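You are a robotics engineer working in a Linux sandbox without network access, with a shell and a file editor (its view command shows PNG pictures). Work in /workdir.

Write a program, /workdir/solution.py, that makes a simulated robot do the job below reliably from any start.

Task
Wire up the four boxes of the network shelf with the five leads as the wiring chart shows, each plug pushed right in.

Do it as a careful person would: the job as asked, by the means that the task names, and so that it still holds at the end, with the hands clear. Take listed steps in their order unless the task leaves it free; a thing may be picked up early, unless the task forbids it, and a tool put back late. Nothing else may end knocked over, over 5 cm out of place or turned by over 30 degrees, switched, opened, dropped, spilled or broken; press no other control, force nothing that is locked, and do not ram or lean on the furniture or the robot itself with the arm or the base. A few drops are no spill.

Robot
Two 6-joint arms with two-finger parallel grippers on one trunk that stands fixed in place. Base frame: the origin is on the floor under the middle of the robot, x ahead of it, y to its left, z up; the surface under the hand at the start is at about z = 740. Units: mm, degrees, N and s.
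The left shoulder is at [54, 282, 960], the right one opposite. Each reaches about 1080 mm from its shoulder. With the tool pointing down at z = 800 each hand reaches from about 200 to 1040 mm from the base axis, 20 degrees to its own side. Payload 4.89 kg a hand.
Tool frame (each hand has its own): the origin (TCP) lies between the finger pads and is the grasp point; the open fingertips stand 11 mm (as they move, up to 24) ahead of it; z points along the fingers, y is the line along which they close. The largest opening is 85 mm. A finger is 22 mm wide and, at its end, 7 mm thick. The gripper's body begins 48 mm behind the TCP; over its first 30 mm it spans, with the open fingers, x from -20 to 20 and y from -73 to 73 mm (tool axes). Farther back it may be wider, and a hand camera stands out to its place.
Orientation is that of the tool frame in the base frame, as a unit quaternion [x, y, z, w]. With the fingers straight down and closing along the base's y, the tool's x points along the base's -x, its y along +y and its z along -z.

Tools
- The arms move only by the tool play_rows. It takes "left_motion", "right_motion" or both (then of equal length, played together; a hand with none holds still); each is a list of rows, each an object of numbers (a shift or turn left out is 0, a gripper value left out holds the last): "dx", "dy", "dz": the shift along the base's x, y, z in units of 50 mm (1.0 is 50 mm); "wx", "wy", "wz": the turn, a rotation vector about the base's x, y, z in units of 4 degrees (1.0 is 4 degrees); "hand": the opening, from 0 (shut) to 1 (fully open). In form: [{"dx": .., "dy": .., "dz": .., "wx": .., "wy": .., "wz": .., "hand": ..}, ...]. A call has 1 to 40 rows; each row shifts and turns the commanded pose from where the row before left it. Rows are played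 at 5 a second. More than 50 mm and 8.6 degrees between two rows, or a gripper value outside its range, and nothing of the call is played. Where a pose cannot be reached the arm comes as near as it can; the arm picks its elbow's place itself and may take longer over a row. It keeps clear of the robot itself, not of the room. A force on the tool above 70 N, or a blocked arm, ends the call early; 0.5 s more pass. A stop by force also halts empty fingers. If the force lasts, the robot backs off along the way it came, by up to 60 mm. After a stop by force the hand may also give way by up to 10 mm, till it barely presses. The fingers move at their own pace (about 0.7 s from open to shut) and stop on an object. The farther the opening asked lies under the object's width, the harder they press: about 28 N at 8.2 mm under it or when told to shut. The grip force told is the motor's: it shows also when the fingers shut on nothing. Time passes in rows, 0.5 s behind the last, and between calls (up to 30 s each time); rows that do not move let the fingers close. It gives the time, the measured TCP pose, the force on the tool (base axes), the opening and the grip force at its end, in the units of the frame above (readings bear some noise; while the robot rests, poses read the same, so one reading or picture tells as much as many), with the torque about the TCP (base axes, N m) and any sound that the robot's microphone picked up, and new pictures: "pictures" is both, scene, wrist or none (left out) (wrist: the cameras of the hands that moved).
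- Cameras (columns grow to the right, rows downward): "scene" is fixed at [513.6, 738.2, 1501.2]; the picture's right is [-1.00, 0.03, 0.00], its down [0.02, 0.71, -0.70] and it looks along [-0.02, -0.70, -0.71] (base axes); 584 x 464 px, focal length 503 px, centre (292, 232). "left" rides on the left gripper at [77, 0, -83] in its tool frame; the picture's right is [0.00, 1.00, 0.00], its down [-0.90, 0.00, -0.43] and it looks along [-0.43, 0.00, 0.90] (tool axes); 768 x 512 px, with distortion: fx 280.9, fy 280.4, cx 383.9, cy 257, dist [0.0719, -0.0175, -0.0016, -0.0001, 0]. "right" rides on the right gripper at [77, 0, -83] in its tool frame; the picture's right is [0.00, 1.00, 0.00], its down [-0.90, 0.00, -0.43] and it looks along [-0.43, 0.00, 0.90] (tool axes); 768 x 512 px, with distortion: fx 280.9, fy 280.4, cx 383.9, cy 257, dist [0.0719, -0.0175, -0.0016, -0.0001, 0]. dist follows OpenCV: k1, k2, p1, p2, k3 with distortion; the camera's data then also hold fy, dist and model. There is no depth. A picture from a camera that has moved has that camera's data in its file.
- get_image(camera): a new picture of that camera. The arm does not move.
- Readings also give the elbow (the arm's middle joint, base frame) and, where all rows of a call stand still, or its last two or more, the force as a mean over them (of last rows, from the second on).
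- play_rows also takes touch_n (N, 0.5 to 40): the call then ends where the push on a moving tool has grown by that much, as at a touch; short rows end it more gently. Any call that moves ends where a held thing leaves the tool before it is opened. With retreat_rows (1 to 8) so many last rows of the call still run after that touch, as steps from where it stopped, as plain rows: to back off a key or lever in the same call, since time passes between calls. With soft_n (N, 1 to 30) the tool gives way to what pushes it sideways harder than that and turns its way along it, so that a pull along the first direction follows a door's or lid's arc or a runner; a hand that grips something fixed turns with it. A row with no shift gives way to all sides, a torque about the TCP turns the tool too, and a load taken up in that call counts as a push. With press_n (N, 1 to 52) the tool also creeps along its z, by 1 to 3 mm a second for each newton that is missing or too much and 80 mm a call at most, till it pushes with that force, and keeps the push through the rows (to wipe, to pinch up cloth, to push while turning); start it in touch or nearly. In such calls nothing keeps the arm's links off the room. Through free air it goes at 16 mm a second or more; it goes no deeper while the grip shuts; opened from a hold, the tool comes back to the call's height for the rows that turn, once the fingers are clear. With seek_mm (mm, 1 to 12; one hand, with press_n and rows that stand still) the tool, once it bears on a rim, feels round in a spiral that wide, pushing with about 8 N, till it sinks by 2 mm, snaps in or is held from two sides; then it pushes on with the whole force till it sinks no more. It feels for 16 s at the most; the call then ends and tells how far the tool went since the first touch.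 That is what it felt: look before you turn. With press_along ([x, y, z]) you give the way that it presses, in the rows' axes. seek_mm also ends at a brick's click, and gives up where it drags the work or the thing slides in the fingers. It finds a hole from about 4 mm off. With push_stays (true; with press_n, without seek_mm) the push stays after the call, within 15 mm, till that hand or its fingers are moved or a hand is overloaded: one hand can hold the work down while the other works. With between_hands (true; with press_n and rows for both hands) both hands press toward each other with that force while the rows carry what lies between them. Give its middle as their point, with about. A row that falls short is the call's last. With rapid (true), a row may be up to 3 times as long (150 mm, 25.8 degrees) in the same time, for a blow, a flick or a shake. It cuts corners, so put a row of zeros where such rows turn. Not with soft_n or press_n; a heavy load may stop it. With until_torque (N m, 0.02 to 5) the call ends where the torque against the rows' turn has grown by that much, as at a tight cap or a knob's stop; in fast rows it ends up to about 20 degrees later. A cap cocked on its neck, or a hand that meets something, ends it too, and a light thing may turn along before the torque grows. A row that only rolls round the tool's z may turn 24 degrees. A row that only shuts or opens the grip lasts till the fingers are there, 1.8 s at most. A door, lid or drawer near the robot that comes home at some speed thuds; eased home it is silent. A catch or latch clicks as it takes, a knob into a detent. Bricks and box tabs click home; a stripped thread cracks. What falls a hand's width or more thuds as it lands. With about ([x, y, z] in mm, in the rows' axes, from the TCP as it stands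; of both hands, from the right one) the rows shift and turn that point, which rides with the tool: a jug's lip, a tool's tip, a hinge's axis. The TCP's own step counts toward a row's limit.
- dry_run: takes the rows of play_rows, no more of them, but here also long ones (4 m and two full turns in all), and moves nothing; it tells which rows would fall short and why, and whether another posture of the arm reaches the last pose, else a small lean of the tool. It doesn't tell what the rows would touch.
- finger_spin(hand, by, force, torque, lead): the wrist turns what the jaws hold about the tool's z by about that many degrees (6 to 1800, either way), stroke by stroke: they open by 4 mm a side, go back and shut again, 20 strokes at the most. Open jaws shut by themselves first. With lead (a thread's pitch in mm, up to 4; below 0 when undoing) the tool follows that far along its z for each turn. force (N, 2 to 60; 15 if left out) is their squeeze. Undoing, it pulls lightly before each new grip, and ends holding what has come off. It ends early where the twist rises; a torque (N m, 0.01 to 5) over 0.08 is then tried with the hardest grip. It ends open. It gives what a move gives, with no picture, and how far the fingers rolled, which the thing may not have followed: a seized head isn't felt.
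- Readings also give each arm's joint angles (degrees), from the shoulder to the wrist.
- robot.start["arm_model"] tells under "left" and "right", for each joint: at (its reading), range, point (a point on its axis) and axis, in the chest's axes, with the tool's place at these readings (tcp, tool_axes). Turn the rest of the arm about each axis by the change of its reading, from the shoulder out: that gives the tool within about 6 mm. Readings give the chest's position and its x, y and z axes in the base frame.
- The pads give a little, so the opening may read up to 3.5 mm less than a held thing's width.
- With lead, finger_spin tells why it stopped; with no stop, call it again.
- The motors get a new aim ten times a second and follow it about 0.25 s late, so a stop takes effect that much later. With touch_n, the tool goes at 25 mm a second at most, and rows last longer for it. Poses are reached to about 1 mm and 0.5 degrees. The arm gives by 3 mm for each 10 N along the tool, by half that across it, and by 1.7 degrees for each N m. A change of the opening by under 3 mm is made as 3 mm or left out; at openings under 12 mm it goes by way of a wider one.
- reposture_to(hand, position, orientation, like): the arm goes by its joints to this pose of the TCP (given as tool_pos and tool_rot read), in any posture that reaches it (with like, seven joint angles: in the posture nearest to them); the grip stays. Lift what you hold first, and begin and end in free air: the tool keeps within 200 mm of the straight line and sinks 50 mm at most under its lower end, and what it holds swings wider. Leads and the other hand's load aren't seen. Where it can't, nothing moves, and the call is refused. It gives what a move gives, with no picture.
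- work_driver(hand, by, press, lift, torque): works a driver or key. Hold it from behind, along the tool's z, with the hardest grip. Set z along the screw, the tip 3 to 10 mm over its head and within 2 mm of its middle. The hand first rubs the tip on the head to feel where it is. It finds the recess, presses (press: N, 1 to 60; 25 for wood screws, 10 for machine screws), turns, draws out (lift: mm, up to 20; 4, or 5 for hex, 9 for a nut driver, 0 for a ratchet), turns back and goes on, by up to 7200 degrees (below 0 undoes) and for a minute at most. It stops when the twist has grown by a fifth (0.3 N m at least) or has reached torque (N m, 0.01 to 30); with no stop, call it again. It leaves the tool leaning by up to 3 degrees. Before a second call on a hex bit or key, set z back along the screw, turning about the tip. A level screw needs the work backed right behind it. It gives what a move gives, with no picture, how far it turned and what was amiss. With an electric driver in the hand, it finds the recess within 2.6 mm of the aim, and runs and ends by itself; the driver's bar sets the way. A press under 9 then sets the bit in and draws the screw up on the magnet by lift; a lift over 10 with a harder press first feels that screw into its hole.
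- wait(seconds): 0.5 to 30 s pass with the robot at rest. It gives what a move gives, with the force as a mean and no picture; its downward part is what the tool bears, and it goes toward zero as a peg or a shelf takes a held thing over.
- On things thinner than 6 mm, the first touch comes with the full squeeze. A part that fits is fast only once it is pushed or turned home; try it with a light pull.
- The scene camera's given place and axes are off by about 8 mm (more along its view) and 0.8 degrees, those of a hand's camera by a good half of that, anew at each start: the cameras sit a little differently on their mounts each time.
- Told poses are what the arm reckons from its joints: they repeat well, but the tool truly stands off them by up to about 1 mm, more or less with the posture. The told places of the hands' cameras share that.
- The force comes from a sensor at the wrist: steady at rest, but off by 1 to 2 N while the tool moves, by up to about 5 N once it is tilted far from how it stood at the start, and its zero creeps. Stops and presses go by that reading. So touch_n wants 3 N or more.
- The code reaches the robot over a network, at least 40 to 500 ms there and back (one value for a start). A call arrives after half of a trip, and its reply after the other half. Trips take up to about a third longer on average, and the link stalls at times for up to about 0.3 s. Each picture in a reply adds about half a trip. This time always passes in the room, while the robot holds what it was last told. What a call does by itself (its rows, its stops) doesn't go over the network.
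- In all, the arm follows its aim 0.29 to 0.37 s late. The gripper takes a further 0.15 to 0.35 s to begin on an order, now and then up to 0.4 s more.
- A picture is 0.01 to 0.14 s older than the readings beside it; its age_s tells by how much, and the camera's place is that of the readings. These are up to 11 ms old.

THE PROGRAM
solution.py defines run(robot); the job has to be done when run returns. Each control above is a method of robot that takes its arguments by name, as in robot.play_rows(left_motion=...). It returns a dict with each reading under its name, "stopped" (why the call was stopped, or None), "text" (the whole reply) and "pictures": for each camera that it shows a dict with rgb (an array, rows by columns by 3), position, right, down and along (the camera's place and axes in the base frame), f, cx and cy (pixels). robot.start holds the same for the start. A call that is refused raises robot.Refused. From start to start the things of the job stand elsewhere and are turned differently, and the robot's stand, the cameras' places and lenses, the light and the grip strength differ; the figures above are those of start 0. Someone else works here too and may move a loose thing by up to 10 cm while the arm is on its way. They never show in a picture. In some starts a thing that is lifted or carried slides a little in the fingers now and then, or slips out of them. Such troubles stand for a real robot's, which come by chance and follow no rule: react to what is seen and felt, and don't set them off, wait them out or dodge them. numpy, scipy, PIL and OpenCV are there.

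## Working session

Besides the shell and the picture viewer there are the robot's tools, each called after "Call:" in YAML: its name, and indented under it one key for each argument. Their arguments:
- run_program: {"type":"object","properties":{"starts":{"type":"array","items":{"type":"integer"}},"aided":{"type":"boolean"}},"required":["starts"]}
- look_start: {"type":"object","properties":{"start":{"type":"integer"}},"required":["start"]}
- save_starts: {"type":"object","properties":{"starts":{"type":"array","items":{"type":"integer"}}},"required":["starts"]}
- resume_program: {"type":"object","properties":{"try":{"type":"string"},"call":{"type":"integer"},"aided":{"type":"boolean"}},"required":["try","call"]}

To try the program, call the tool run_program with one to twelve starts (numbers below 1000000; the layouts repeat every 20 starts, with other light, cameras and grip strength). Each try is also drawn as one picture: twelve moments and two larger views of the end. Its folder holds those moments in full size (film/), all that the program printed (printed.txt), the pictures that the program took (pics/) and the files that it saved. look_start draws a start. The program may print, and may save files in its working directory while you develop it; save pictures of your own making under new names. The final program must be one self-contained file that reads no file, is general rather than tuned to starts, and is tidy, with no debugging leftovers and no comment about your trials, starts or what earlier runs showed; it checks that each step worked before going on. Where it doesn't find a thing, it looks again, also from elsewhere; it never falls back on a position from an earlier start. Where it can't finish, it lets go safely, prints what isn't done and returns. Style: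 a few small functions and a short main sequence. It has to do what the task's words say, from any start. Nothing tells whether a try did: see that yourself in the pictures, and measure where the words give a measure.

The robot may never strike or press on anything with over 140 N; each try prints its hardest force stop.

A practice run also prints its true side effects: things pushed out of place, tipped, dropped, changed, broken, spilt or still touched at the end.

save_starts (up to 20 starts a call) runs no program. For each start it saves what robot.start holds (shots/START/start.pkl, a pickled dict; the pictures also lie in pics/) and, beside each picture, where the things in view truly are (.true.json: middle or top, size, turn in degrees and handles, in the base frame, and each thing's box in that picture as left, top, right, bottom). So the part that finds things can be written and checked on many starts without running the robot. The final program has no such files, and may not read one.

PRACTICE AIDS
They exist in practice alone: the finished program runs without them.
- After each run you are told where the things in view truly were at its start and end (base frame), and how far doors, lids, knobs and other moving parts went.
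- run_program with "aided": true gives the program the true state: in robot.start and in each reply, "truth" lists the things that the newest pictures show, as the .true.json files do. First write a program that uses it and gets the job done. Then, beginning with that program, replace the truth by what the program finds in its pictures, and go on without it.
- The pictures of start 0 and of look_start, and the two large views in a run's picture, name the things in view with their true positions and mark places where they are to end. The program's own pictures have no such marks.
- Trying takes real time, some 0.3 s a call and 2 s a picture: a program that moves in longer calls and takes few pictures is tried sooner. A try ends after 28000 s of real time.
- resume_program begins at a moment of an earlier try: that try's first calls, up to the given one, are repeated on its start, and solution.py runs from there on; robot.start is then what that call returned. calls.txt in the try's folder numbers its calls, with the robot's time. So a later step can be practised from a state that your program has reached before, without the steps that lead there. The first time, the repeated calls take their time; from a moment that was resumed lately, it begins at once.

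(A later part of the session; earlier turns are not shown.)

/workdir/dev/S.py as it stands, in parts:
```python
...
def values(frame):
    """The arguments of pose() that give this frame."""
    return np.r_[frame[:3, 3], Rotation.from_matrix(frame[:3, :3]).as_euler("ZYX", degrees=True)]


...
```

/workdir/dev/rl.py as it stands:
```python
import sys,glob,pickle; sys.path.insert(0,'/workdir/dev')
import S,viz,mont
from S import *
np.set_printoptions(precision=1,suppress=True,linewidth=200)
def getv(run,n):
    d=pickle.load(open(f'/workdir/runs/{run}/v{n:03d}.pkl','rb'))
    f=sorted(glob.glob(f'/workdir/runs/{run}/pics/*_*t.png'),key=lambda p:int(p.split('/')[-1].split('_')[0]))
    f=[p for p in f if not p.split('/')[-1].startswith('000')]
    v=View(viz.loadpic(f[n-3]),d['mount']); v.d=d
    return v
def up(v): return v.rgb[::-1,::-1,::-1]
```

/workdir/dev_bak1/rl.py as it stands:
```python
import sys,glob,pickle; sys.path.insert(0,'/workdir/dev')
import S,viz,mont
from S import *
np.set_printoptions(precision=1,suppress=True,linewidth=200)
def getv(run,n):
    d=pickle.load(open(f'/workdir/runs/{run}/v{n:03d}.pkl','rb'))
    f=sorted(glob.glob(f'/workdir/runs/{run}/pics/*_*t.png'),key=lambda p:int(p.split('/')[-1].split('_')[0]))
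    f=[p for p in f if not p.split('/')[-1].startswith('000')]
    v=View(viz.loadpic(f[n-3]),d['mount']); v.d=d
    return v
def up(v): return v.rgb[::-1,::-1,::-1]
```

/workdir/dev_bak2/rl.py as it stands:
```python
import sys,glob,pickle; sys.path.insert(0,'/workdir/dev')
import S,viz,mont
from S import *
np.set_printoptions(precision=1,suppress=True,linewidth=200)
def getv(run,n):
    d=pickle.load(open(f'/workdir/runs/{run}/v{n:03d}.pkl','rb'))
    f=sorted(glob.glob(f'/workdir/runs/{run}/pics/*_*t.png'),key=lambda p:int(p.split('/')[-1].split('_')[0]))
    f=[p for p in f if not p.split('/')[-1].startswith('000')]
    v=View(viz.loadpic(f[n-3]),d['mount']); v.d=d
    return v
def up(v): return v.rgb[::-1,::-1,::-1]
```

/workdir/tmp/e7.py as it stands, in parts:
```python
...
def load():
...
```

```bash
cd /workdir && sed -n 520,980p solution.py
```

```text
def find_slip(view, colour, frame):
    """How a held plug lies off this pose, slid along and pitched in the fingers, from the edges that cross it."""
    kind, tint = LEADS[colour], tints(view.rgb)
    half, (nose_width, nose_height), across = kind.width / 2, kind.nose_size, np.linspace(-1, 1, 9)
    end, blunt = (HALF_BODY + 0.6, 0.6) if kind == AUDIO else (HALF_BODY - 0.2, 0)
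    rear, bottom = rear_edge(kind)
    front = across * (2.5 if kind == AUDIO else half - 1)
    top = np.sqrt(half ** 2 - front ** 2) if kind == AUDIO else bottom
    shaded = np.log(tint[colour] + 20) if colour == "white" else tint[colour] / (view.rgb.max(2) + np.float32(25))
    # The body's two ends and the tip of the nose, each with an image that gets brighter there toward the nose.
    ends = [(-tint[colour], end, front, top), (shaded, -end, rear, -bottom),
            (-tint["white"], HALF_BODY + kind.nose - blunt, 0.3 * nose_width * across, nose_height / 2 - blunt)]
    slide, pitch = grid(np.arange(-9, 12, 0.2), np.arange(-22, 32, 0.5)).reshape(-1, 2).T[..., None]
    raised = 0.17 * np.maximum(pitch, 0)   # a plug that lay on its nose has its middle raised
    cos, sin = np.cos(np.radians(pitch)), np.sin(np.radians(pitch))
    score = -((slide / 5) ** 2 + (pitch / 15) ** 2) / 2
    for image, x, y, z in ends:
        lever = x - PADS_AT
        points = np.broadcast_arrays(slide + PADS_AT + lever * cos + z * sin, y, raised - lever * sin + z * cos)
        rise = np.maximum(edge_strength(view, image, apply(frame, np.dstack(points))), 1e-6)
        score += np.log(rise / rise.max() + 0.05)
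    slide, raised, pitch = np.c_[slide, raised, pitch][np.argmax(score)]
    return pose(slide + PADS_AT, 0, raised, 0, pitch) @ pose(-PADS_AT)


# ---------------------------------------------------------------- the arms

class Arm:
    """One arm, with what its own camera has measured: its mount and the shelf's pose."""

    def __init__(self, robot, side):
        self.robot, self.side = robot, side
        self.sign = 1 if side == "left" else -1
        self.mount, self.shelf, self.parked = np.zeros(6), None, False
        self.read(robot.start)

    def read(self, reply):
        self.tool = np.eye(4)
        self.tool[:3, :3] = Rotation.from_quat(reply[self.side + "_tool_rot"]).as_matrix()
        self.tool[:3, 3] = reply[self.side + "_tool_pos"]
        self.force = np.array(reply[self.side + "_wrist_force"], float)
        self.opening, self.squeeze = reply[self.side + "_opening"], reply[self.side + "_gripper_force"]
        self.stopped = reply.get("stopped")
        self.snapped = "snap" in str(reply.get("heard", ""))

    def play(self, rows, **options):
        self.parked = False
        self.read(self.robot.play_rows(**{self.side + "_motion": rows}, **options))

    def move(self, target, opening=None, speed=200, guard=None):
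        """Go straight to a tool pose; guard is the growth in force that stops it. True if it got there."""
        shift = target[:3, 3] - self.tool[:3, 3]
        turn = Rotation.from_matrix(target[:3, :3] @ self.tool[:3, :3].T).as_rotvec(degrees=True)
        count = int(np.ceil(max(norm(shift) * 5 / speed, norm(turn) / 7.5, 1)))
        row = dict(zip(("dx", "dy", "dz", "wx", "wy", "wz"), (np.r_[shift / 50, turn / 4] / count).tolist()))
        if opening is not None:
            row["hand"] = opening / 85
        rows = [row] * count + [{"dx": 0.0}]
        for first in range(0, len(rows), 40):
            self.play(rows[first:first + 40], **({"touch_n": guard} if guard else {}))
            if self.stopped:
                return False
        return norm(target[:3, 3] - self.tool[:3, 3]) < 5

    def travel(self, target, opening=None):
        """Go to a tool pose with an empty hand, over the top of the boxes. True if it got there."""
        if self.tool[2, 3] < SAFE_Z - 5:
            if norm(target[:2, 3] - self.tool[:2, 3]) < 10:
                return self.move(target, opening, guard=8)
            self.move(shifted(self.tool, z=SAFE_Z - self.tool[2, 3]))
        if target[2, 3] > SAFE_Z - 5:
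            return self.move(target, opening)
        return self.move(shifted(target, z=SAFE_Z - target[2, 3]), opening) and self.move(target, guard=8)

    def grip(self, opening):
        self.play([{"hand": opening / 85}])

    def holds(self, width):
        return abs(self.opening - width) < 1

    def let_go(self):
        self.grip(max(self.opening, 11) + 9)
        self.move(shifted(self.tool, z=50), speed=100)

    def look(self):
        return View(self.robot.get_image(camera=self.side)["pictures"][self.side], self.mount)

    def look_from(self, eye):
        self.travel(eye, 85)
        return self.look()

    def park(self):
        """Set down what the hand may still hold and go out of the way."""
        if self.squeeze > 10:
            self.move(shifted(self.tool, z=TABLE_Z - self.tool[2, 3]), guard=4)
            self.let_go()
        if not self.parked:
            self.parked = self.travel(hand_pose(430, self.sign * 480, TABLE_Z + 300), 85)


def arm_for(arms, shelf, y):
    """The arm for work at this place along the shelf, with the other one out of its way."""
    arm, other = arms if apply(shelf, [0, y, 0])[1] > 0 else arms[::-1]
    other.park()
    if arm.shelf is None or norm((arm.shelf - shelf)[:2, 3]) > 12:
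        measure_shelf(arm, shelf)
    return arm


# ---------------------------------------------------------------- looking round

def find_shelf(arm):
    """Look over the table, from one place after another, till the shelf shows; then look from above."""
    for x, y, tilt in ((350, 40, 30), (450, 200, 30), (300, -40, 15), (450, -40, 40)):
        shelf = rough_shelf(arm.look_from(eye_pose(x, arm.sign * y, TABLE_Z + 330, tilt)))
        if shelf is not None:
            closer = rough_shelf(arm.look_from(shelf @ eye_pose(-175, 0, 250, 5)))
            if closer is not None and norm((closer - shelf)[:3, 3]) < 130:
                return closer
    raise GiveUp("the shelf was not found")


def measure_shelf(arm, shelf):
    """Measure the shelf and the camera's mount together, from views with the hand turned many ways."""
    for middle in arm.sign * np.array([110, 60, 150, 0]):
        views = [arm.look_from(shelf @ eye_pose(-165, middle, 95, 40))]
        shelf = search_row(views[0], shelf)
        if len(find_sockets(views[0], shelf, 4)) >= 2:
            for x, y, z, *turns in ((-150, 60, 85, 38, -30, 0), (-150, 0, 95, 35, 0, 25), (-150, -60, 85, 38, 30, 0),
                                    (-150, 0, 95, 35, 0, -25), (-135, 0, 100, 8, 0, 0)):
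                arm.move(shelf @ eye_pose(x, middle + y, z, *turns))
                views.append(arm.look())
            fitted, mount, counts = fit_shelf([view.picture for view in views], shelf, arm.mount,
                                              [30, 30, 30, 10, 5, 5, 5, 0.5, 0.5, 0.5])
            if sum(counts) >= 15 and sorted(counts)[1] >= 2 and abs(mount[:3]).max() < 20:
                arm.shelf, arm.mount = fitted, mount
                return
        shelf = find_shelf(arm)
    raise GiveUp("the sockets could not be measured")


def track(arm, view):
    """Follow the shelf, which creeps when it is pushed. False if its sockets do not show as expected."""
    shelf, _, (count,) = fit_shelf([view.picture], arm.shelf, arm.mount, [5, 5, 0.01, 0.4] + [0.001] * 6)
    if count >= 2:
        arm.shelf = shelf
    return count >= 2


def check_shelf(arm, y):
    """Look at the sockets near this place; True if the shelf is still there, else measure it anew."""
    for eye in (eye_pose(-150, y, 95, 40), eye_pose(-170, 0.7 * y, 130, 40)):
        if track(arm, arm.look_from(arm.shelf @ eye)):
            return True
    measure_shelf(arm, find_shelf(arm))
    return False


def find_wiring(arm, shelf):
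    """Read the chart that stands behind the boxes: the colour of lead for each socket that gets one."""
    for x, y, z, tilt in ((-10, 60, 210, 58), (-100, 60, 230, 58), (-50, -60, 220, 55), (-50, 180, 220, 55),
                          (30, 40, 240, 48), (-180, 0, 260, 55)):
        wiring = read_chart(arm.look_from(shelf @ eye_pose(x, y, z, tilt)))
        if wiring:
            return wiring
    raise GiveUp("the wiring chart could not be read")


def seat(shelf, socket, short=0):
    """The pose of a plug in its socket, or short of that by so much."""
    return shelf @ pose(-HALF_BODY - short, socket.y)


def look_at_mat(arm, eye, seated, opening=85):
    """A scene from this tool pose, without the plugs that are seated (their colours, by socket)."""
    arm.travel(eye, opening)
    scene = Scene(arm.look(), arm.shelf)
    for socket, colour in seated.items():
        scene.erase(colour, seat(arm.shelf, socket))
    return scene


def survey(arm, wanted, seated, setbacks):
    """The loose plugs for the wanted sockets, with their poses in the shelf frame, and the scene that shows them."""
    eyes = [(-165, 30, 250), (-60, 30, 230), (-230, 0, 300), (-110, 180, 200), (-110, -120, 200)]
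    results = []
    for x, y, z in np.roll(eyes, -(setbacks // 2), 0)[:3]:
        scene = look_at_mat(arm, arm.shelf @ eye_pose(x, y * arm.sign, z), seated)
        plugs = [plug._replace(pose=inv(arm.shelf) @ plug.pose)
                 for colour, count in Counter(wanted.values()).items() for plug in loose_plugs([scene], colour)[:count]]
        results.append((plugs, scene))
        if len(plugs) == len(wanted):
            break
    return max(results, key=lambda result: sum(plug.match for plug in result[0]))


def choose(plugs, sockets, last, setbacks):
    """The plug and socket to begin with, such that in the whole rest of the job the cords get least in the way.

    sockets gives the colour for each socket that is still to be filled. The last one tried comes
    first again, unless it keeps failing.
    """
    across = [plug.pose[1, 3] for plug in plugs]

    def trouble(i, socket, lying):
        twins = [across[k] for k in lying if plugs[k].colour == plugs[i].colour]
        cord = socket.y + sum(np.clip((y - socket.y) / 10, -12, 12) for y in twins)
        covered = sum(np.exp(-((across[k] - cord) / 25) ** 2) for k in lying)
        covered += 0.3 * sum((across[k] - socket.y) * (across[k] - y) < 0 for k in lying for y in twins)
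        # Carried across the lead's other plug while that is loose, the cord would turn it over.
        crossed = any((y - across[i]) * (y - socket.y) < 0 for y in twins)
        return covered + 2 * crossed + abs(socket.y - across[i]) * (1 + len(twins)) / 2000

    def options(lying, free):
        return [(trouble(i, s, lying - {i}) + least(lying - {i}, free - {s}), i, s)
                for i in lying for s in free if sockets[s] == plugs[i].colour]

    @lru_cache(None)
    def least(lying, free):
        return min((cost for cost, _, _ in options(lying, free)), default=0)

    again = 10 if setbacks % 6 == 5 else -1
    _, i, socket = min(options(frozenset(range(len(plugs))), frozenset(sockets)),
                       key=lambda option: option[0] + again * (option[2] == last))
    return plugs[i], socket


# ---------------------------------------------------------------- handling a plug

def grasp_pose(plug, along=PADS_AT):
    """The tool pose that takes a plug at this place on its axis, the fingertips just clear of what it lies on.

    The thin sleeve and cord behind the body are taken upright and lower.
    """
    x, y, z, yaw, pitch, _ = values(plug.pose @ pose(along - PADS_AT))
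    tilt, clear = (TILT, 1.3) if along > -HALF_BODY else (0, 0.3)
    cos, sin = np.cos(np.radians(tilt)), np.sin(np.radians(tilt))
    above = clear + FINGER_REACH * cos + FINGER_HALF * sin - LEADS[plug.colour].height / 2
    return (pose(x, y, z, np.clip(yaw, -85, 85), np.clip(0.6 * pitch, -15, 25))
            @ hand_pose(PADS_AT - above * sin / cos, 0, above, tilt))


def find_again(scenes, plug, reach):
    """The plug that these scenes show within reach of where this one was seen; None if there is none."""
    x, y = apply(inv(scenes[0].shelf), plug.pose[:3, 3])[:2].round()
    xs, ys = np.arange(min(x, -8) - reach, min(x + reach, -8)), np.arange(y - reach, y + reach)
    seen = loose_plugs(scenes, plug.colour, xs, ys)
    return max(seen, key=lambda other: other.match - norm((other.pose - plug.pose)[:2, 3]) / 200, default=None)


def look_closely(arm, plug, seated, disturbed):
    """Measure a plug that was seen from afar, first from two sides if it may not lie flat; None if it is gone."""
    kind = LEADS[plug.colour]
    if disturbed:
        x, y, _ = apply(inv(arm.shelf), plug.pose[:3, 3])
        scenes = [look_at_mat(arm, arm.shelf @ eye_pose(x - back, y + aside, 175, TILT), seated)
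                  for back, aside in ((120, 50), (20, -50))]
        raised = find_again(scenes, plug, 45)
        if raised is None:
            return None
        x, y, _, yaw, _, _ = values(inv(arm.shelf) @ raised.pose)
        plug = fit_plug(scenes, plug.colour, arm.shelf @ pose(x, y, MAT + kind.height / 2, yaw), FLAT)
        if raised.match > plug.match + 0.05:
            return raised._replace(pose=shifted(raised.pose, z=-1.3))
    return find_again([look_at_mat(arm, shifted(grasp_pose(plug), z=45), seated, kind.width + 14)], plug, 25)


def take(arm, plug, along, opening, leeway):
    """Grip a plug that lies under the hand. Gives its pose in the tool frame; None if the fingers are stopped."""
    grasp = grasp_pose(plug, along)
    if arm.travel(shifted(grasp, z=20), opening):
        arm.move(grasp, speed=25, guard=4)
    if arm.tool[2, 3] - grasp[2, 3] > leeway:
        arm.move(shifted(arm.tool, z=30), speed=100)
        return None
    arm.grip(0)
    (ahead, _, _, x), _, (down, _, _, z), _ = inv(arm.tool) @ plug.pose
    return pose(x, 0, z, pitch=-np.degrees(np.arctan2(down, ahead)))


def lift(arm, held):
    """Raise the held plug above the sockets; if it catches under something, draw it back first. True if free."""
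    height = arm.shelf[2, 3] + 45
    if arm.move(shifted(arm.tool, z=height - arm.tool[2, 3]), guard=6):
        return True
    if arm.opening < 2:
        return False
    arm.move(shifted(arm.tool @ held @ pose(-35) @ inv(held), z=-3), guard=6)
    return arm.move(shifted(arm.tool, z=height - arm.tool[2, 3]), guard=6)


def put_down(arm, held, spot, roll=0):
    """Lay the held plug down, from behind so that its cord is not sprung; rolled, it falls onto its next face."""
    target = arm.shelf @ spot @ pose(roll=roll) @ inv(held)
    if lift(arm, held) and arm.move(shifted(target, x=-35, z=55), guard=6):
        arm.move(shifted(target, z=25), guard=6)
    arm.move(shifted(arm.tool, z=target[2, 3] - arm.tool[2, 3]), guard=4)
    arm.let_go()


def draw_out(arm, plug, spot, leeway):
    """Take a plug that is hemmed in by its sleeve or its cord, draw it back and lay it at a free spot."""
    for along in (-27, -45):
        held = take(arm, plug, along, 16, leeway)
        if held is not None:
            if arm.opening > 2:
                arm.move(plug.pose @ pose(-35, 0, 6) @ inv(held), guard=6)
                return put_down(arm, held, spot)
            arm.let_go()


def press(arm, socket, held, force):
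    """Press the held plug toward its seat with about this force, then ease off. True if it snapped in."""
    home = seat(arm.shelf, socket)
    ahead = home[:3, 0]
    arm.move(home @ pose(force / STIFFNESS + 1.5) @ inv(held), speed=10, guard=force)
    snapped = arm.snapped
    if arm.force @ ahead < -4:
        arm.move(shifted(arm.tool, *(arm.force @ ahead / STIFFNESS * ahead)))
    return snapped or arm.snapped


def push(arm, socket, held):
    """Push the held plug at its socket, harder the farther it gets in. True once it has snapped home."""
    for force, deep_enough in ((12, 8.5), (20, 5), (28, 0)):
        if press(arm, socket, held, force):
            return True
        short = -(inv(seat(arm.shelf, socket)) @ arm.tool @ held)[0, 3]
        if not (arm.holds(socket.kind.width) and -4 < short < deep_enough):
            break
    return False


def insert(arm, colour, socket, gripped):
    """Aim the held plug at its socket and push it in, feeling round if it meets the rim. True if it is home."""
    held, nose = gripped, socket.kind.nose
    offsets = ((0, 0), (0, 1.5), (0, -1.5), (0, 0), (0, -3.5), (1.3, 0), (-1.3, 0), (0, 3.5), (0, -5.5))
    for attempt, (y, z) in enumerate(offsets):
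        arm.move(seat(arm.shelf, socket, nose + 19) @ inv(held), speed=25, guard=16)
        if arm.stopped or not arm.holds(socket.kind.width):
            return False
        view = arm.look()
        track(arm, view)
        # One attempt goes by the grip alone, in case the picture misleads.
        slip = np.eye(4) if attempt == 3 else find_slip(view, colour, arm.tool @ gripped)
        ahead, _, _, _, pitch, _ = values(hand_pose(0, 0, 0, TILT) @ gripped @ slip)
        if not (0 < ahead < 18 and -15 < pitch < 28):
            break
        held = gripped @ slip
        arm.move(seat(arm.shelf, socket, nose + 5) @ pose(0, y, z) @ inv(held), speed=25, guard=8)
        if push(arm, socket, held @ pose(0, -y, -z)):
            return True
    arm.move(seat(arm.shelf, socket, nose + 20) @ inv(held), speed=25, guard=16)
    return False


def connect(arm, plug, socket, seated, spot, tries):
    """Take a plug to its socket and push it in, or else lay it down at a free spot. True if it is home."""
    if not check_shelf(arm, socket.y):
        return False
    plug = look_closely(arm, plug._replace(pose=arm.shelf @ plug.pose), seated, tries > 0)
    if plug is None:
        return False
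    kind, leeway = socket.kind, 4.5 + 2.5 * (tries % 3)
    held = take(arm, plug, PADS_AT, kind.width + 14, leeway)
    if held is None:
        held = take(arm, plug, PADS_AT, kind.width + 5, leeway)
    if held is None:
        draw_out(arm, plug, spot, leeway)
        return False
    home = (arm.holds(kind.width) and lift(arm, held)
            and arm.move(shifted(seat(arm.shelf, socket, 50), z=22) @ inv(held), guard=6)
            and insert(arm, plug.colour, socket, held))
    if home or not kind.height - 1 < arm.opening < kind.width + 6:
        arm.let_go()
    else:
        on_edge = arm.holds(kind.height) and not arm.holds(kind.width)
        put_down(arm, held, spot, roll=55 * (-1) ** tries if on_edge else 0)
    return home


def reseat(arm, colour, socket, gap):
    """Press home a plug that stands out by gap; one that merely hangs there is put in anew, or else laid down."""
    held = take(arm, Plug(colour, seat(arm.shelf, socket, gap), 1), PADS_AT, socket.kind.width + 9, 5)
    if held is None:
        return
    if arm.holds(socket.kind.width):
        if gap < LOOSE_GAP:
            press(arm, socket, held, 20)
        elif not insert(arm, colour, socket, held):
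            return put_down(arm, held, pose(-90, socket.y, MAT + socket.kind.height / 2))
    arm.let_go()


# ---------------------------------------------------------------- the job

def inspect(arm, wiring, done, tolerance):
    """Look at some neighbouring sockets and correct done by what shows.

    Plugs that stand out by more than tolerance are pushed in again; gives their sockets.
    """
    y = np.mean([socket.y for socket in wiring])
    check_shelf(arm, y)
    front = arm.look_from(arm.shelf @ eye_pose(-150, y, 95, 40))
    free = {socket for socket, _ in find_sockets(front, arm.shelf, 3)} & set(wiring)
    top = look_at_mat(arm, arm.shelf @ eye_pose(-25, y, 185), {})
    gaps = {socket: find_gap(top.view, colour, seat(arm.shelf, socket)) for socket, colour in wiring.items()
            if socket not in free and fit_plug([top], colour, seat(arm.shelf, socket, 2), IN_SOCKET).match > 0.6}
    done.difference_update(free)
    done.update(gaps)
    # Comparing the plugs with each other is finer than going by the shelf's pose.
    flush = min(np.median(list(gaps.values()) or [0]), 0.6)
    proud = [socket for socket, gap in gaps.items() if gap - flush > tolerance]
    for socket in proud:
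        reseat(arm, wiring[socket], socket, gaps[socket] - flush)
    return proud


def wire_up(arms, wiring, done):
    """Read the chart and connect plug after plug, till a last look finds them all home."""
    arm, socket, setbacks, proud = arms[0], None, 0, []
    arms[1].park()
    shelf = find_shelf(arm)
    wiring.update(find_wiring(arm, shelf))
    measure_shelf(arm, shelf)
    for _ in range(MAX_ROUNDS):
        seated = {s: colour for s, colour in wiring.items() if s in done}
        wanted = {s: colour for s, colour in wiring.items() if s not in done}
        plugs, scene = survey(arm, wanted, seated, setbacks) if wanted else ([], None)
        if plugs:
            plug, socket = choose(plugs, wanted, socket, setbacks)
            arm = arm_for(arms, arm.shelf, (socket.y + plug.pose[1, 3]) / 2)
            if connect(arm, plug, socket, seated, scene.free_spot(plug), setbacks):
                done.add(socket)
                setbacks = 0
                continue
        else:
            proud = []
            for low, high in STRETCHES:
                arm = arm_for(arms, arm.shelf, (low + high) / 2)
                stretch = {s: colour for s, colour in wiring.items() if low < s.y < high}
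                proud += inspect(arm, stretch, done, FINE_GAP if setbacks < 2 else LOOSE_GAP)
            if len(done) == len(wiring) and not proud:
                return
        setbacks += 1
    done.difference_update(proud)
    raise GiveUp("too many attempts failed")


def run(robot):
    arms, wiring, done = (Arm(robot, "left"), Arm(robot, "right")), {}, set()
    try:
        wire_up(arms, wiring, done)
        print("All ten plugs are home.")
    except (GiveUp, robot.Refused) as reason:
        left = [f"{colour} lead to {socket.name}" for socket, colour in wiring.items() if socket not in done]
        print(f"Stopped, because {reason}. Not done: {', '.join(left) or 'the wiring'}.")
    finally:
        for arm in arms:
```

```bash
cd /workdir && ls runs/019_start37 runs/019_start38 | head -30 && head -c 1500 runs/019_start38/printed.txt && echo ... && cat tmp/h1.py && cat dev/final.sh dev/build.sh && cat tmp/last.py
```

```text
runs/019_start37:
calls.txt
film
film.png
log.txt
pics
printed.txt
solution.py
v003.pkl
v004.pkl
v005.pkl
v006.pkl
v007.pkl
v008.pkl
v009.pkl
v010.pkl
v011.pkl
v012.pkl
v013.pkl
v014.pkl
v015.pkl
v016.pkl
v017.pkl
v018.pkl
v019.pkl
v020.pkl
v021.pkl
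v022.pkl
v023.pkl
v024.pkl
All ten plugs are home.
...
import sys; sys.path.insert(0,'/workdir/dev')
from rl import *
import re
rows=[]
for run in sorted(sum([glob.glob(f'runs/{a}*') for a in ('009','010','011','012','013','015','016','017','019')],[])):
    first=False; tries=0; col=None; prev=None
    for l in open(run+'/log.txt'):
        if 'JOB' in l: col=l.split('JOB')[1].split()[1]; k=0; dist=False
        if 'REDO' in l: col=None
        if ' close ' in l:
            v=[float(x) for x in re.findall(r'-?[\d.]+',l.split('close')[1])]
            if v: dist=abs(v[4])>0 or abs(v[5])>0
        m=re.search(r'p(\d+)\] +held \[(.*)\]',l)
        if m and col and not dist:
            k+=1
            est=[float(x) for x in m[2].split()]
            try: d=pickle.load(open(f'{run}/v{int(m[1]):03d}.pkl','rb'))
            except Exception: continue
            if not d.get('truth'): continue
            t=d['truth']
            t=t if isinstance(t,list) else sum(t.values(),[])
            c=[apply(inv(d['tool']@inv(hand_pose(0,0,0,TILT))),x['middle']) for x in t if x['name'].startswith(col) and 'plug' in x['name']]
            if not c: continue
            c=min(c,key=norm); 
            if norm(c)>40: continue
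            h=LEADS[col].height
            z0=-(1.3+24*np.cos(np.radians(10))+11*np.sin(np.radians(10))-h/2)
            rows.append((run[5:],int(m[1]),col,k,est,c[0]-(3.5-z0*np.tan(np.radians(10))),c[2]-z0,d['side']))
pickle.dump(rows,open('tmp/h1.pkl','wb'))
for side in ('left','right'):
    a=np.array([r[4]+[r[5],r[6]] for r in rows if r[3]==1 and abs(r[4][2])<3 and r[7]==side]); print(side,len(a),a.mean(0),a.std(0))
for r in rows:
    if (r[3]==1 and (r[4][2]<=-3.5 or r[4][2]>=6 or abs(r[6])>2)) or (r[0]=='019_start38' and r[2]=='red' and r[3]>1): print(r[0],r[1],r[2],r[3],r[4],'true dx,dz %.1f %.1f'%r[5:7],r[7])
cd /workdir; cat dev/p1.py dev/p2.py dev/p3.py | grep -v '^ *trace(' > solution.py
cd /workdir; cat dev/p1.py dev/p2.py dev/p3.py > dev/S.py; cat dev/S.py dev/hook.py > solution.py; echo 'def trace(*a): pass' >> dev/S.py
import sys,glob,cv2,numpy as np
# last inspection (top views) of each run, enlarged round the plugs
rows=[]
for run in sys.argv[1:]:
    f=sorted(glob.glob(f'runs/{run}/pics/*t.png'),key=lambda p:int(p.split('/')[-1].split('_')[0]))
    import json
    tops=[p for p in f[-14:] if (lambda j: abs(j['position'][2]-969)<14)(json.load(open(p[:-4]+'.json')))][-3:]
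    ims=[]
    for p in tops:
        im=cv2.imread(p)[::-1,::-1][300:420,214:554]
        im=cv2.resize(im,None,fx=1.5,fy=1.5,interpolation=cv2.INTER_CUBIC)
        im=np.clip(255*(im/255.)**0.75,0,255).astype(np.uint8).copy()
        cv2.putText(im,run[4:]+' '+p.split('/')[-1][:-4],(3,172),0,.45,(0,255,255)); ims.append(im)
    rows.append(np.hstack(ims+[np.zeros_like(ims[0])]*(3-len(ims))))
cv2.imwrite('tmp/a.png',np.vstack(rows))
```

```bash
cd /workdir && python - <<'E'
import pickle
d=pickle.load(open('runs/019_start38/v020.pkl','rb'))
print(d.keys())
t=d.get('truth')
print(type(t))
t=t if isinstance(t,list) else sum(t.values(),[])
for x in t[:40]: print(x)
E
```

```text
dict_keys(['side', 'tool', 'mount', 'shelf', 'opening', 'call', 'truth'])
<class 'list'>
{'name': 'blue network lead', 'centre': [504.0, 220.0, 750.0], 'corners': [[445.0, 245.0, 750.0], [443.0, 194.0, 750.0], [586.0, 184.0, 754.0], [586.0, 256.0, 754.0]], 'top_z': 754.0}
{'name': 'blue network plug', 'centre': [609.0, 256.0, 754.0], 'size': [15.0, 13.0, 51.0], 'yaw': -90.0, 'tilt': 90, 'foot_top_z': [748.0, 761.0]}
{'name': 'blue network plug', 'centre': [609.0, 184.0, 754.0], 'size': [15.0, 13.0, 51.0], 'yaw': -90.0, 'tilt': 90, 'foot_top_z': [748.0, 761.0]}
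{'name': 'yellow network lead', 'centre': [504.0, 360.0, 750.0], 'corners': [[444.0, 380.0, 750.0], [447.0, 331.0, 750.0], [586.0, 324.0, 754.0], [586.0, 396.0, 754.0]], 'top_z': 754.0}
{'name': 'yellow network plug', 'centre': [609.0, 396.0, 754.0], 'size': [15.0, 13.0, 51.0], 'yaw': -90.0, 'tilt': 90, 'foot_top_z': [748.0, 761.0]}
{'name': 'yellow network plug', 'centre': [609.0, 324.0, 754.0], 'size': [15.0, 13.0, 51.0], 'yaw': -90.0, 'tilt': 90, 'foot_top_z': [748.0, 761.0]}
{'name': 'green audio lead', 'centre': [533.0, 78.0, 760.0], 'corners': [[469.0, 86.0, 750.0], [489.0, 40.0, 757.0], [636.0, 69.0, 784.0], [586.0, 120.0, 753.0]], 'top_z': 784.0}
{'name': 'green audio plug', 'centre': [610.0, 118.0, 754.0], 'size': [11.0, 11.0, 52.0], 'yaw': -94.0, 'tilt': 90, 'foot_top_z': [747.0, 760.0]}
{'name': 'green audio plug', 'centre': [660.0, 69.0, 784.0], 'size': [11.0, 11.0, 52.0], 'yaw': -90.0, 'tilt': 89, 'foot_top_z': [778.0, 790.0]}
{'name': 'red video lead', 'centre': [504.0, -200.0, 750.0], 'corners': [[442.0, -179.0, 750.0], [441.0, -221.0, 750.0], [586.0, -236.0, 753.0], [586.0, -164.0, 753.0]], 'top_z': 753.0}
{'name': 'red video plug', 'centre': [608.0, -164.0, 753.0], 'size': [20.0, 11.0, 47.0], 'yaw': -90.0, 'tilt': 90, 'foot_top_z': [748.0, 759.0]}
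{'name': 'red video plug', 'centre': [608.0, -236.0, 753.0], 'size': [20.0, 11.0, 47.0], 'yaw': -90.0, 'tilt': 90, 'foot_top_z': [748.0, 759.0]}
{'name': 'white usb lead', 'centre': [504.0, -60.0, 750.0], 'corners': [[450.0, -33.0, 750.0], [447.0, -89.0, 750.0], [586.0, -96.0, 752.0], [586.0, -24.0, 752.0]], 'top_z': 752.0}
{'name': 'white usb plug', 'centre': [608.0, -24.0, 752.0], 'size': [16.0, 9.0, 47.0], 'yaw': -90.0, 'tilt': 90, 'foot_top_z': [748.0, 757.0]}
{'name': 'white usb plug', 'centre': [608.0, -96.0, 752.0], 'size': [16.0, 9.0, 47.0], 'yaw': -90.0, 'tilt': 90, 'foot_top_z': [748.0, 757.0]}
{'name': 'black project board', 'centre': [600.0, 80.0, 751.0], 'size': [740.0, 370.0, 22.0], 'yaw': -90.0, 'tilt': 0, 'foot_top_z': [740.0, 762.0]}
```

```bash
cd /workdir && python dev/short.py 019_start38 | head -80; python dev/short.py 019_start37 | head -60
```

```text
== 019_start38
c105 p30 r red -244: at(-63,-243,-30 y-5 p0 r0 0.95) grip19.9 [-2.2 0.5 -8] a-8 b-7 [-2.2 0.5 -8] a-8 b-8 [-2 0.5 -8] a-10 [0 0 0] a-6 b-6 [-2.4 0.5 -7.5] a-10 [-2.6 0.4 -7] a-10 [-2.2 0.4 -7] a-7 b-6 [-2.6 0.5 -7.5] a-6 b! ok
== 019_start37
c150 p38 r green 39: at(-62,38,-30 y-3 p0 r0 0.91) grip10.9 notrack [-1 0.8 7.5] a-13 [-6 1.1 -19] FAILED 10.9 None PUT(-80,16 r0)
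c178 p43 r green 18: at(-77,17,-28 y6 p2 r45 0.88) flat 0.83 grip10.9 notrack [-1.3 1.1 10.5] a-14 [0.2 0.2 1.5] a-3 b! ok
```

```bash
cd /workdir && sed -i "s/x\['middle'\]/x['centre']/" tmp/h1.py && python tmp/h1.py 2>&1 | tail -70
```

```text
left 140 [ 0.   0.   0.6  0.7 -0. ] [0.6 0.2 1.  1.  1.6]
right 185 [-1.3 -0.   0.4 -1.8 -0.5] [1.7 0.3 1.  2.5 0.7]
010_start16 57 yellow 1 [-0.2, 0.3, 2.0] true dx,dz -0.9 2.1 left
011_start0 43 red 1 [2.0, -0.0, 11.9] true dx,dz -1.2 2.1 right
011_start0 68 red 1 [2.7, -0.3, 16.1] true dx,dz -1.8 3.4 right
011_start0 85 white 1 [-0.5, 0.0, -0.4] true dx,dz -2.8 -2.4 right
011_start0 95 red 1 [7.6, 0.2, 14.5] true dx,dz 4.1 2.2 right
011_start0 124 white 1 [-6.2, -1.6, 18.0] true dx,dz -17.4 -3.6 right
011_start4 78 yellow 1 [-0.9, 0.3, -1.5] true dx,dz 0.3 -7.6 left
011_start5 45 blue 1 [-0.7, 0.0, 1.1] true dx,dz -0.5 -10.5 left
011_start5 96 white 1 [-3.8, 0.9, -13.5] true dx,dz -5.7 -0.2 right
011_start5 100 white 1 [-0.5, -0.7, 16.2] true dx,dz -5.5 3.6 right
011_start5 104 white 1 [0.2, -0.8, 17.3] true dx,dz -5.6 4.2 right
011_start5 108 white 1 [0.3, -0.8, 18.4] true dx,dz -6.0 4.7 right
011_start5 112 white 1 [-1.1, -1.1, 20.7] true dx,dz -8.9 5.5 right
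011_start5 116 white 1 [-29.4, 24.0, -31.3] true dx,dz 7.8 8.0 right
011_start5 132 white 1 [-2.3, -1.2, 16.2] true dx,dz -8.4 4.4 right
011_start5 136 white 1 [-0.4, -1.1, 16.6] true dx,dz -6.4 -1.8 right
012_start0 25 red 1 [-0.0, 0.1, 1.0] true dx,dz 0.0 -2.2 right
012_start0 39 red 1 [-0.8, 0.9, 8.0] true dx,dz -2.1 1.3 right
012_start2 58 yellow 1 [-0.8, 0.2, 1.5] true dx,dz 0.9 -2.2 left
012_start3 48 green 1 [5.7, 1.1, 10.5] true dx,dz -9.2 15.4 right
012_start3 64 green 1 [0.1, 1.6, 14.5] true dx,dz 0.5 2.9 right
012_start3 72 green 1 [-1.3, 0.7, -11.0] true dx,dz -1.0 2.0 right
012_start6 48 red 1 [-4.5, 1.5, 14.0] true dx,dz -6.6 3.8 right
015_start1 25 green 1 [-0.0, 0.4, -6.0] true dx,dz 0.8 -1.8 right
015_start1 91 yellow 1 [2.0, 0.8, 7.5] true dx,dz 2.2 2.1 left
015_start4 71 red 1 [-0.2, 0.2, -3.5] true dx,dz -2.3 -1.2 right
016_start6 58 yellow 1 [1.6, 0.5, 4.5] true dx,dz 2.6 2.3 left
016_start7 57 yellow 1 [-0.2, 0.8, 7.5] true dx,dz -0.8 0.4 left
017_start11 59 yellow 1 [-2.6, 0.1, 1.0] true dx,dz -2.9 -5.2 left
017_start12 69 yellow 1 [-0.0, 0.1, 0.5] true dx,dz 0.9 -10.0 left
017_start13 51 green 1 [0.4, 0.7, 6.5] true dx,dz 0.4 1.1 right
017_start8 34 white 1 [-5.4, 0.4, -6.0] true dx,dz -4.6 -2.0 right
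017_start9 43 red 1 [-0.4, 0.3, 3.0] true dx,dz -2.0 -6.4 right
019_start37 41 green 1 [-1.0, 0.8, 7.5] true dx,dz 1.1 -1.4 right
019_start38 33 red 1 [-2.2, 0.5, -8.0] true dx,dz -1.6 -2.1 right
019_start38 34 red 2 [-2.2, 0.5, -8.0] true dx,dz -2.2 -2.8 right
019_start38 35 red 3 [-2.0, 0.5, -8.0] true dx,dz -1.5 -2.5 right
019_start38 36 red 4 [0.0, 0.0, 0.0] true dx,dz -1.7 -2.9 right
019_start38 37 red 5 [-2.4, 0.5, -7.5] true dx,dz -2.0 -3.1 right
019_start38 38 red 6 [-2.6, 0.4, -7.0] true dx,dz -1.8 -3.0 right
019_start38 39 red 7 [-2.2, 0.4, -7.0] true dx,dz -1.8 -2.9 right
019_start38 40 red 8 [-2.6, 0.5, -7.5] true dx,dz -2.0 -2.5 right
```

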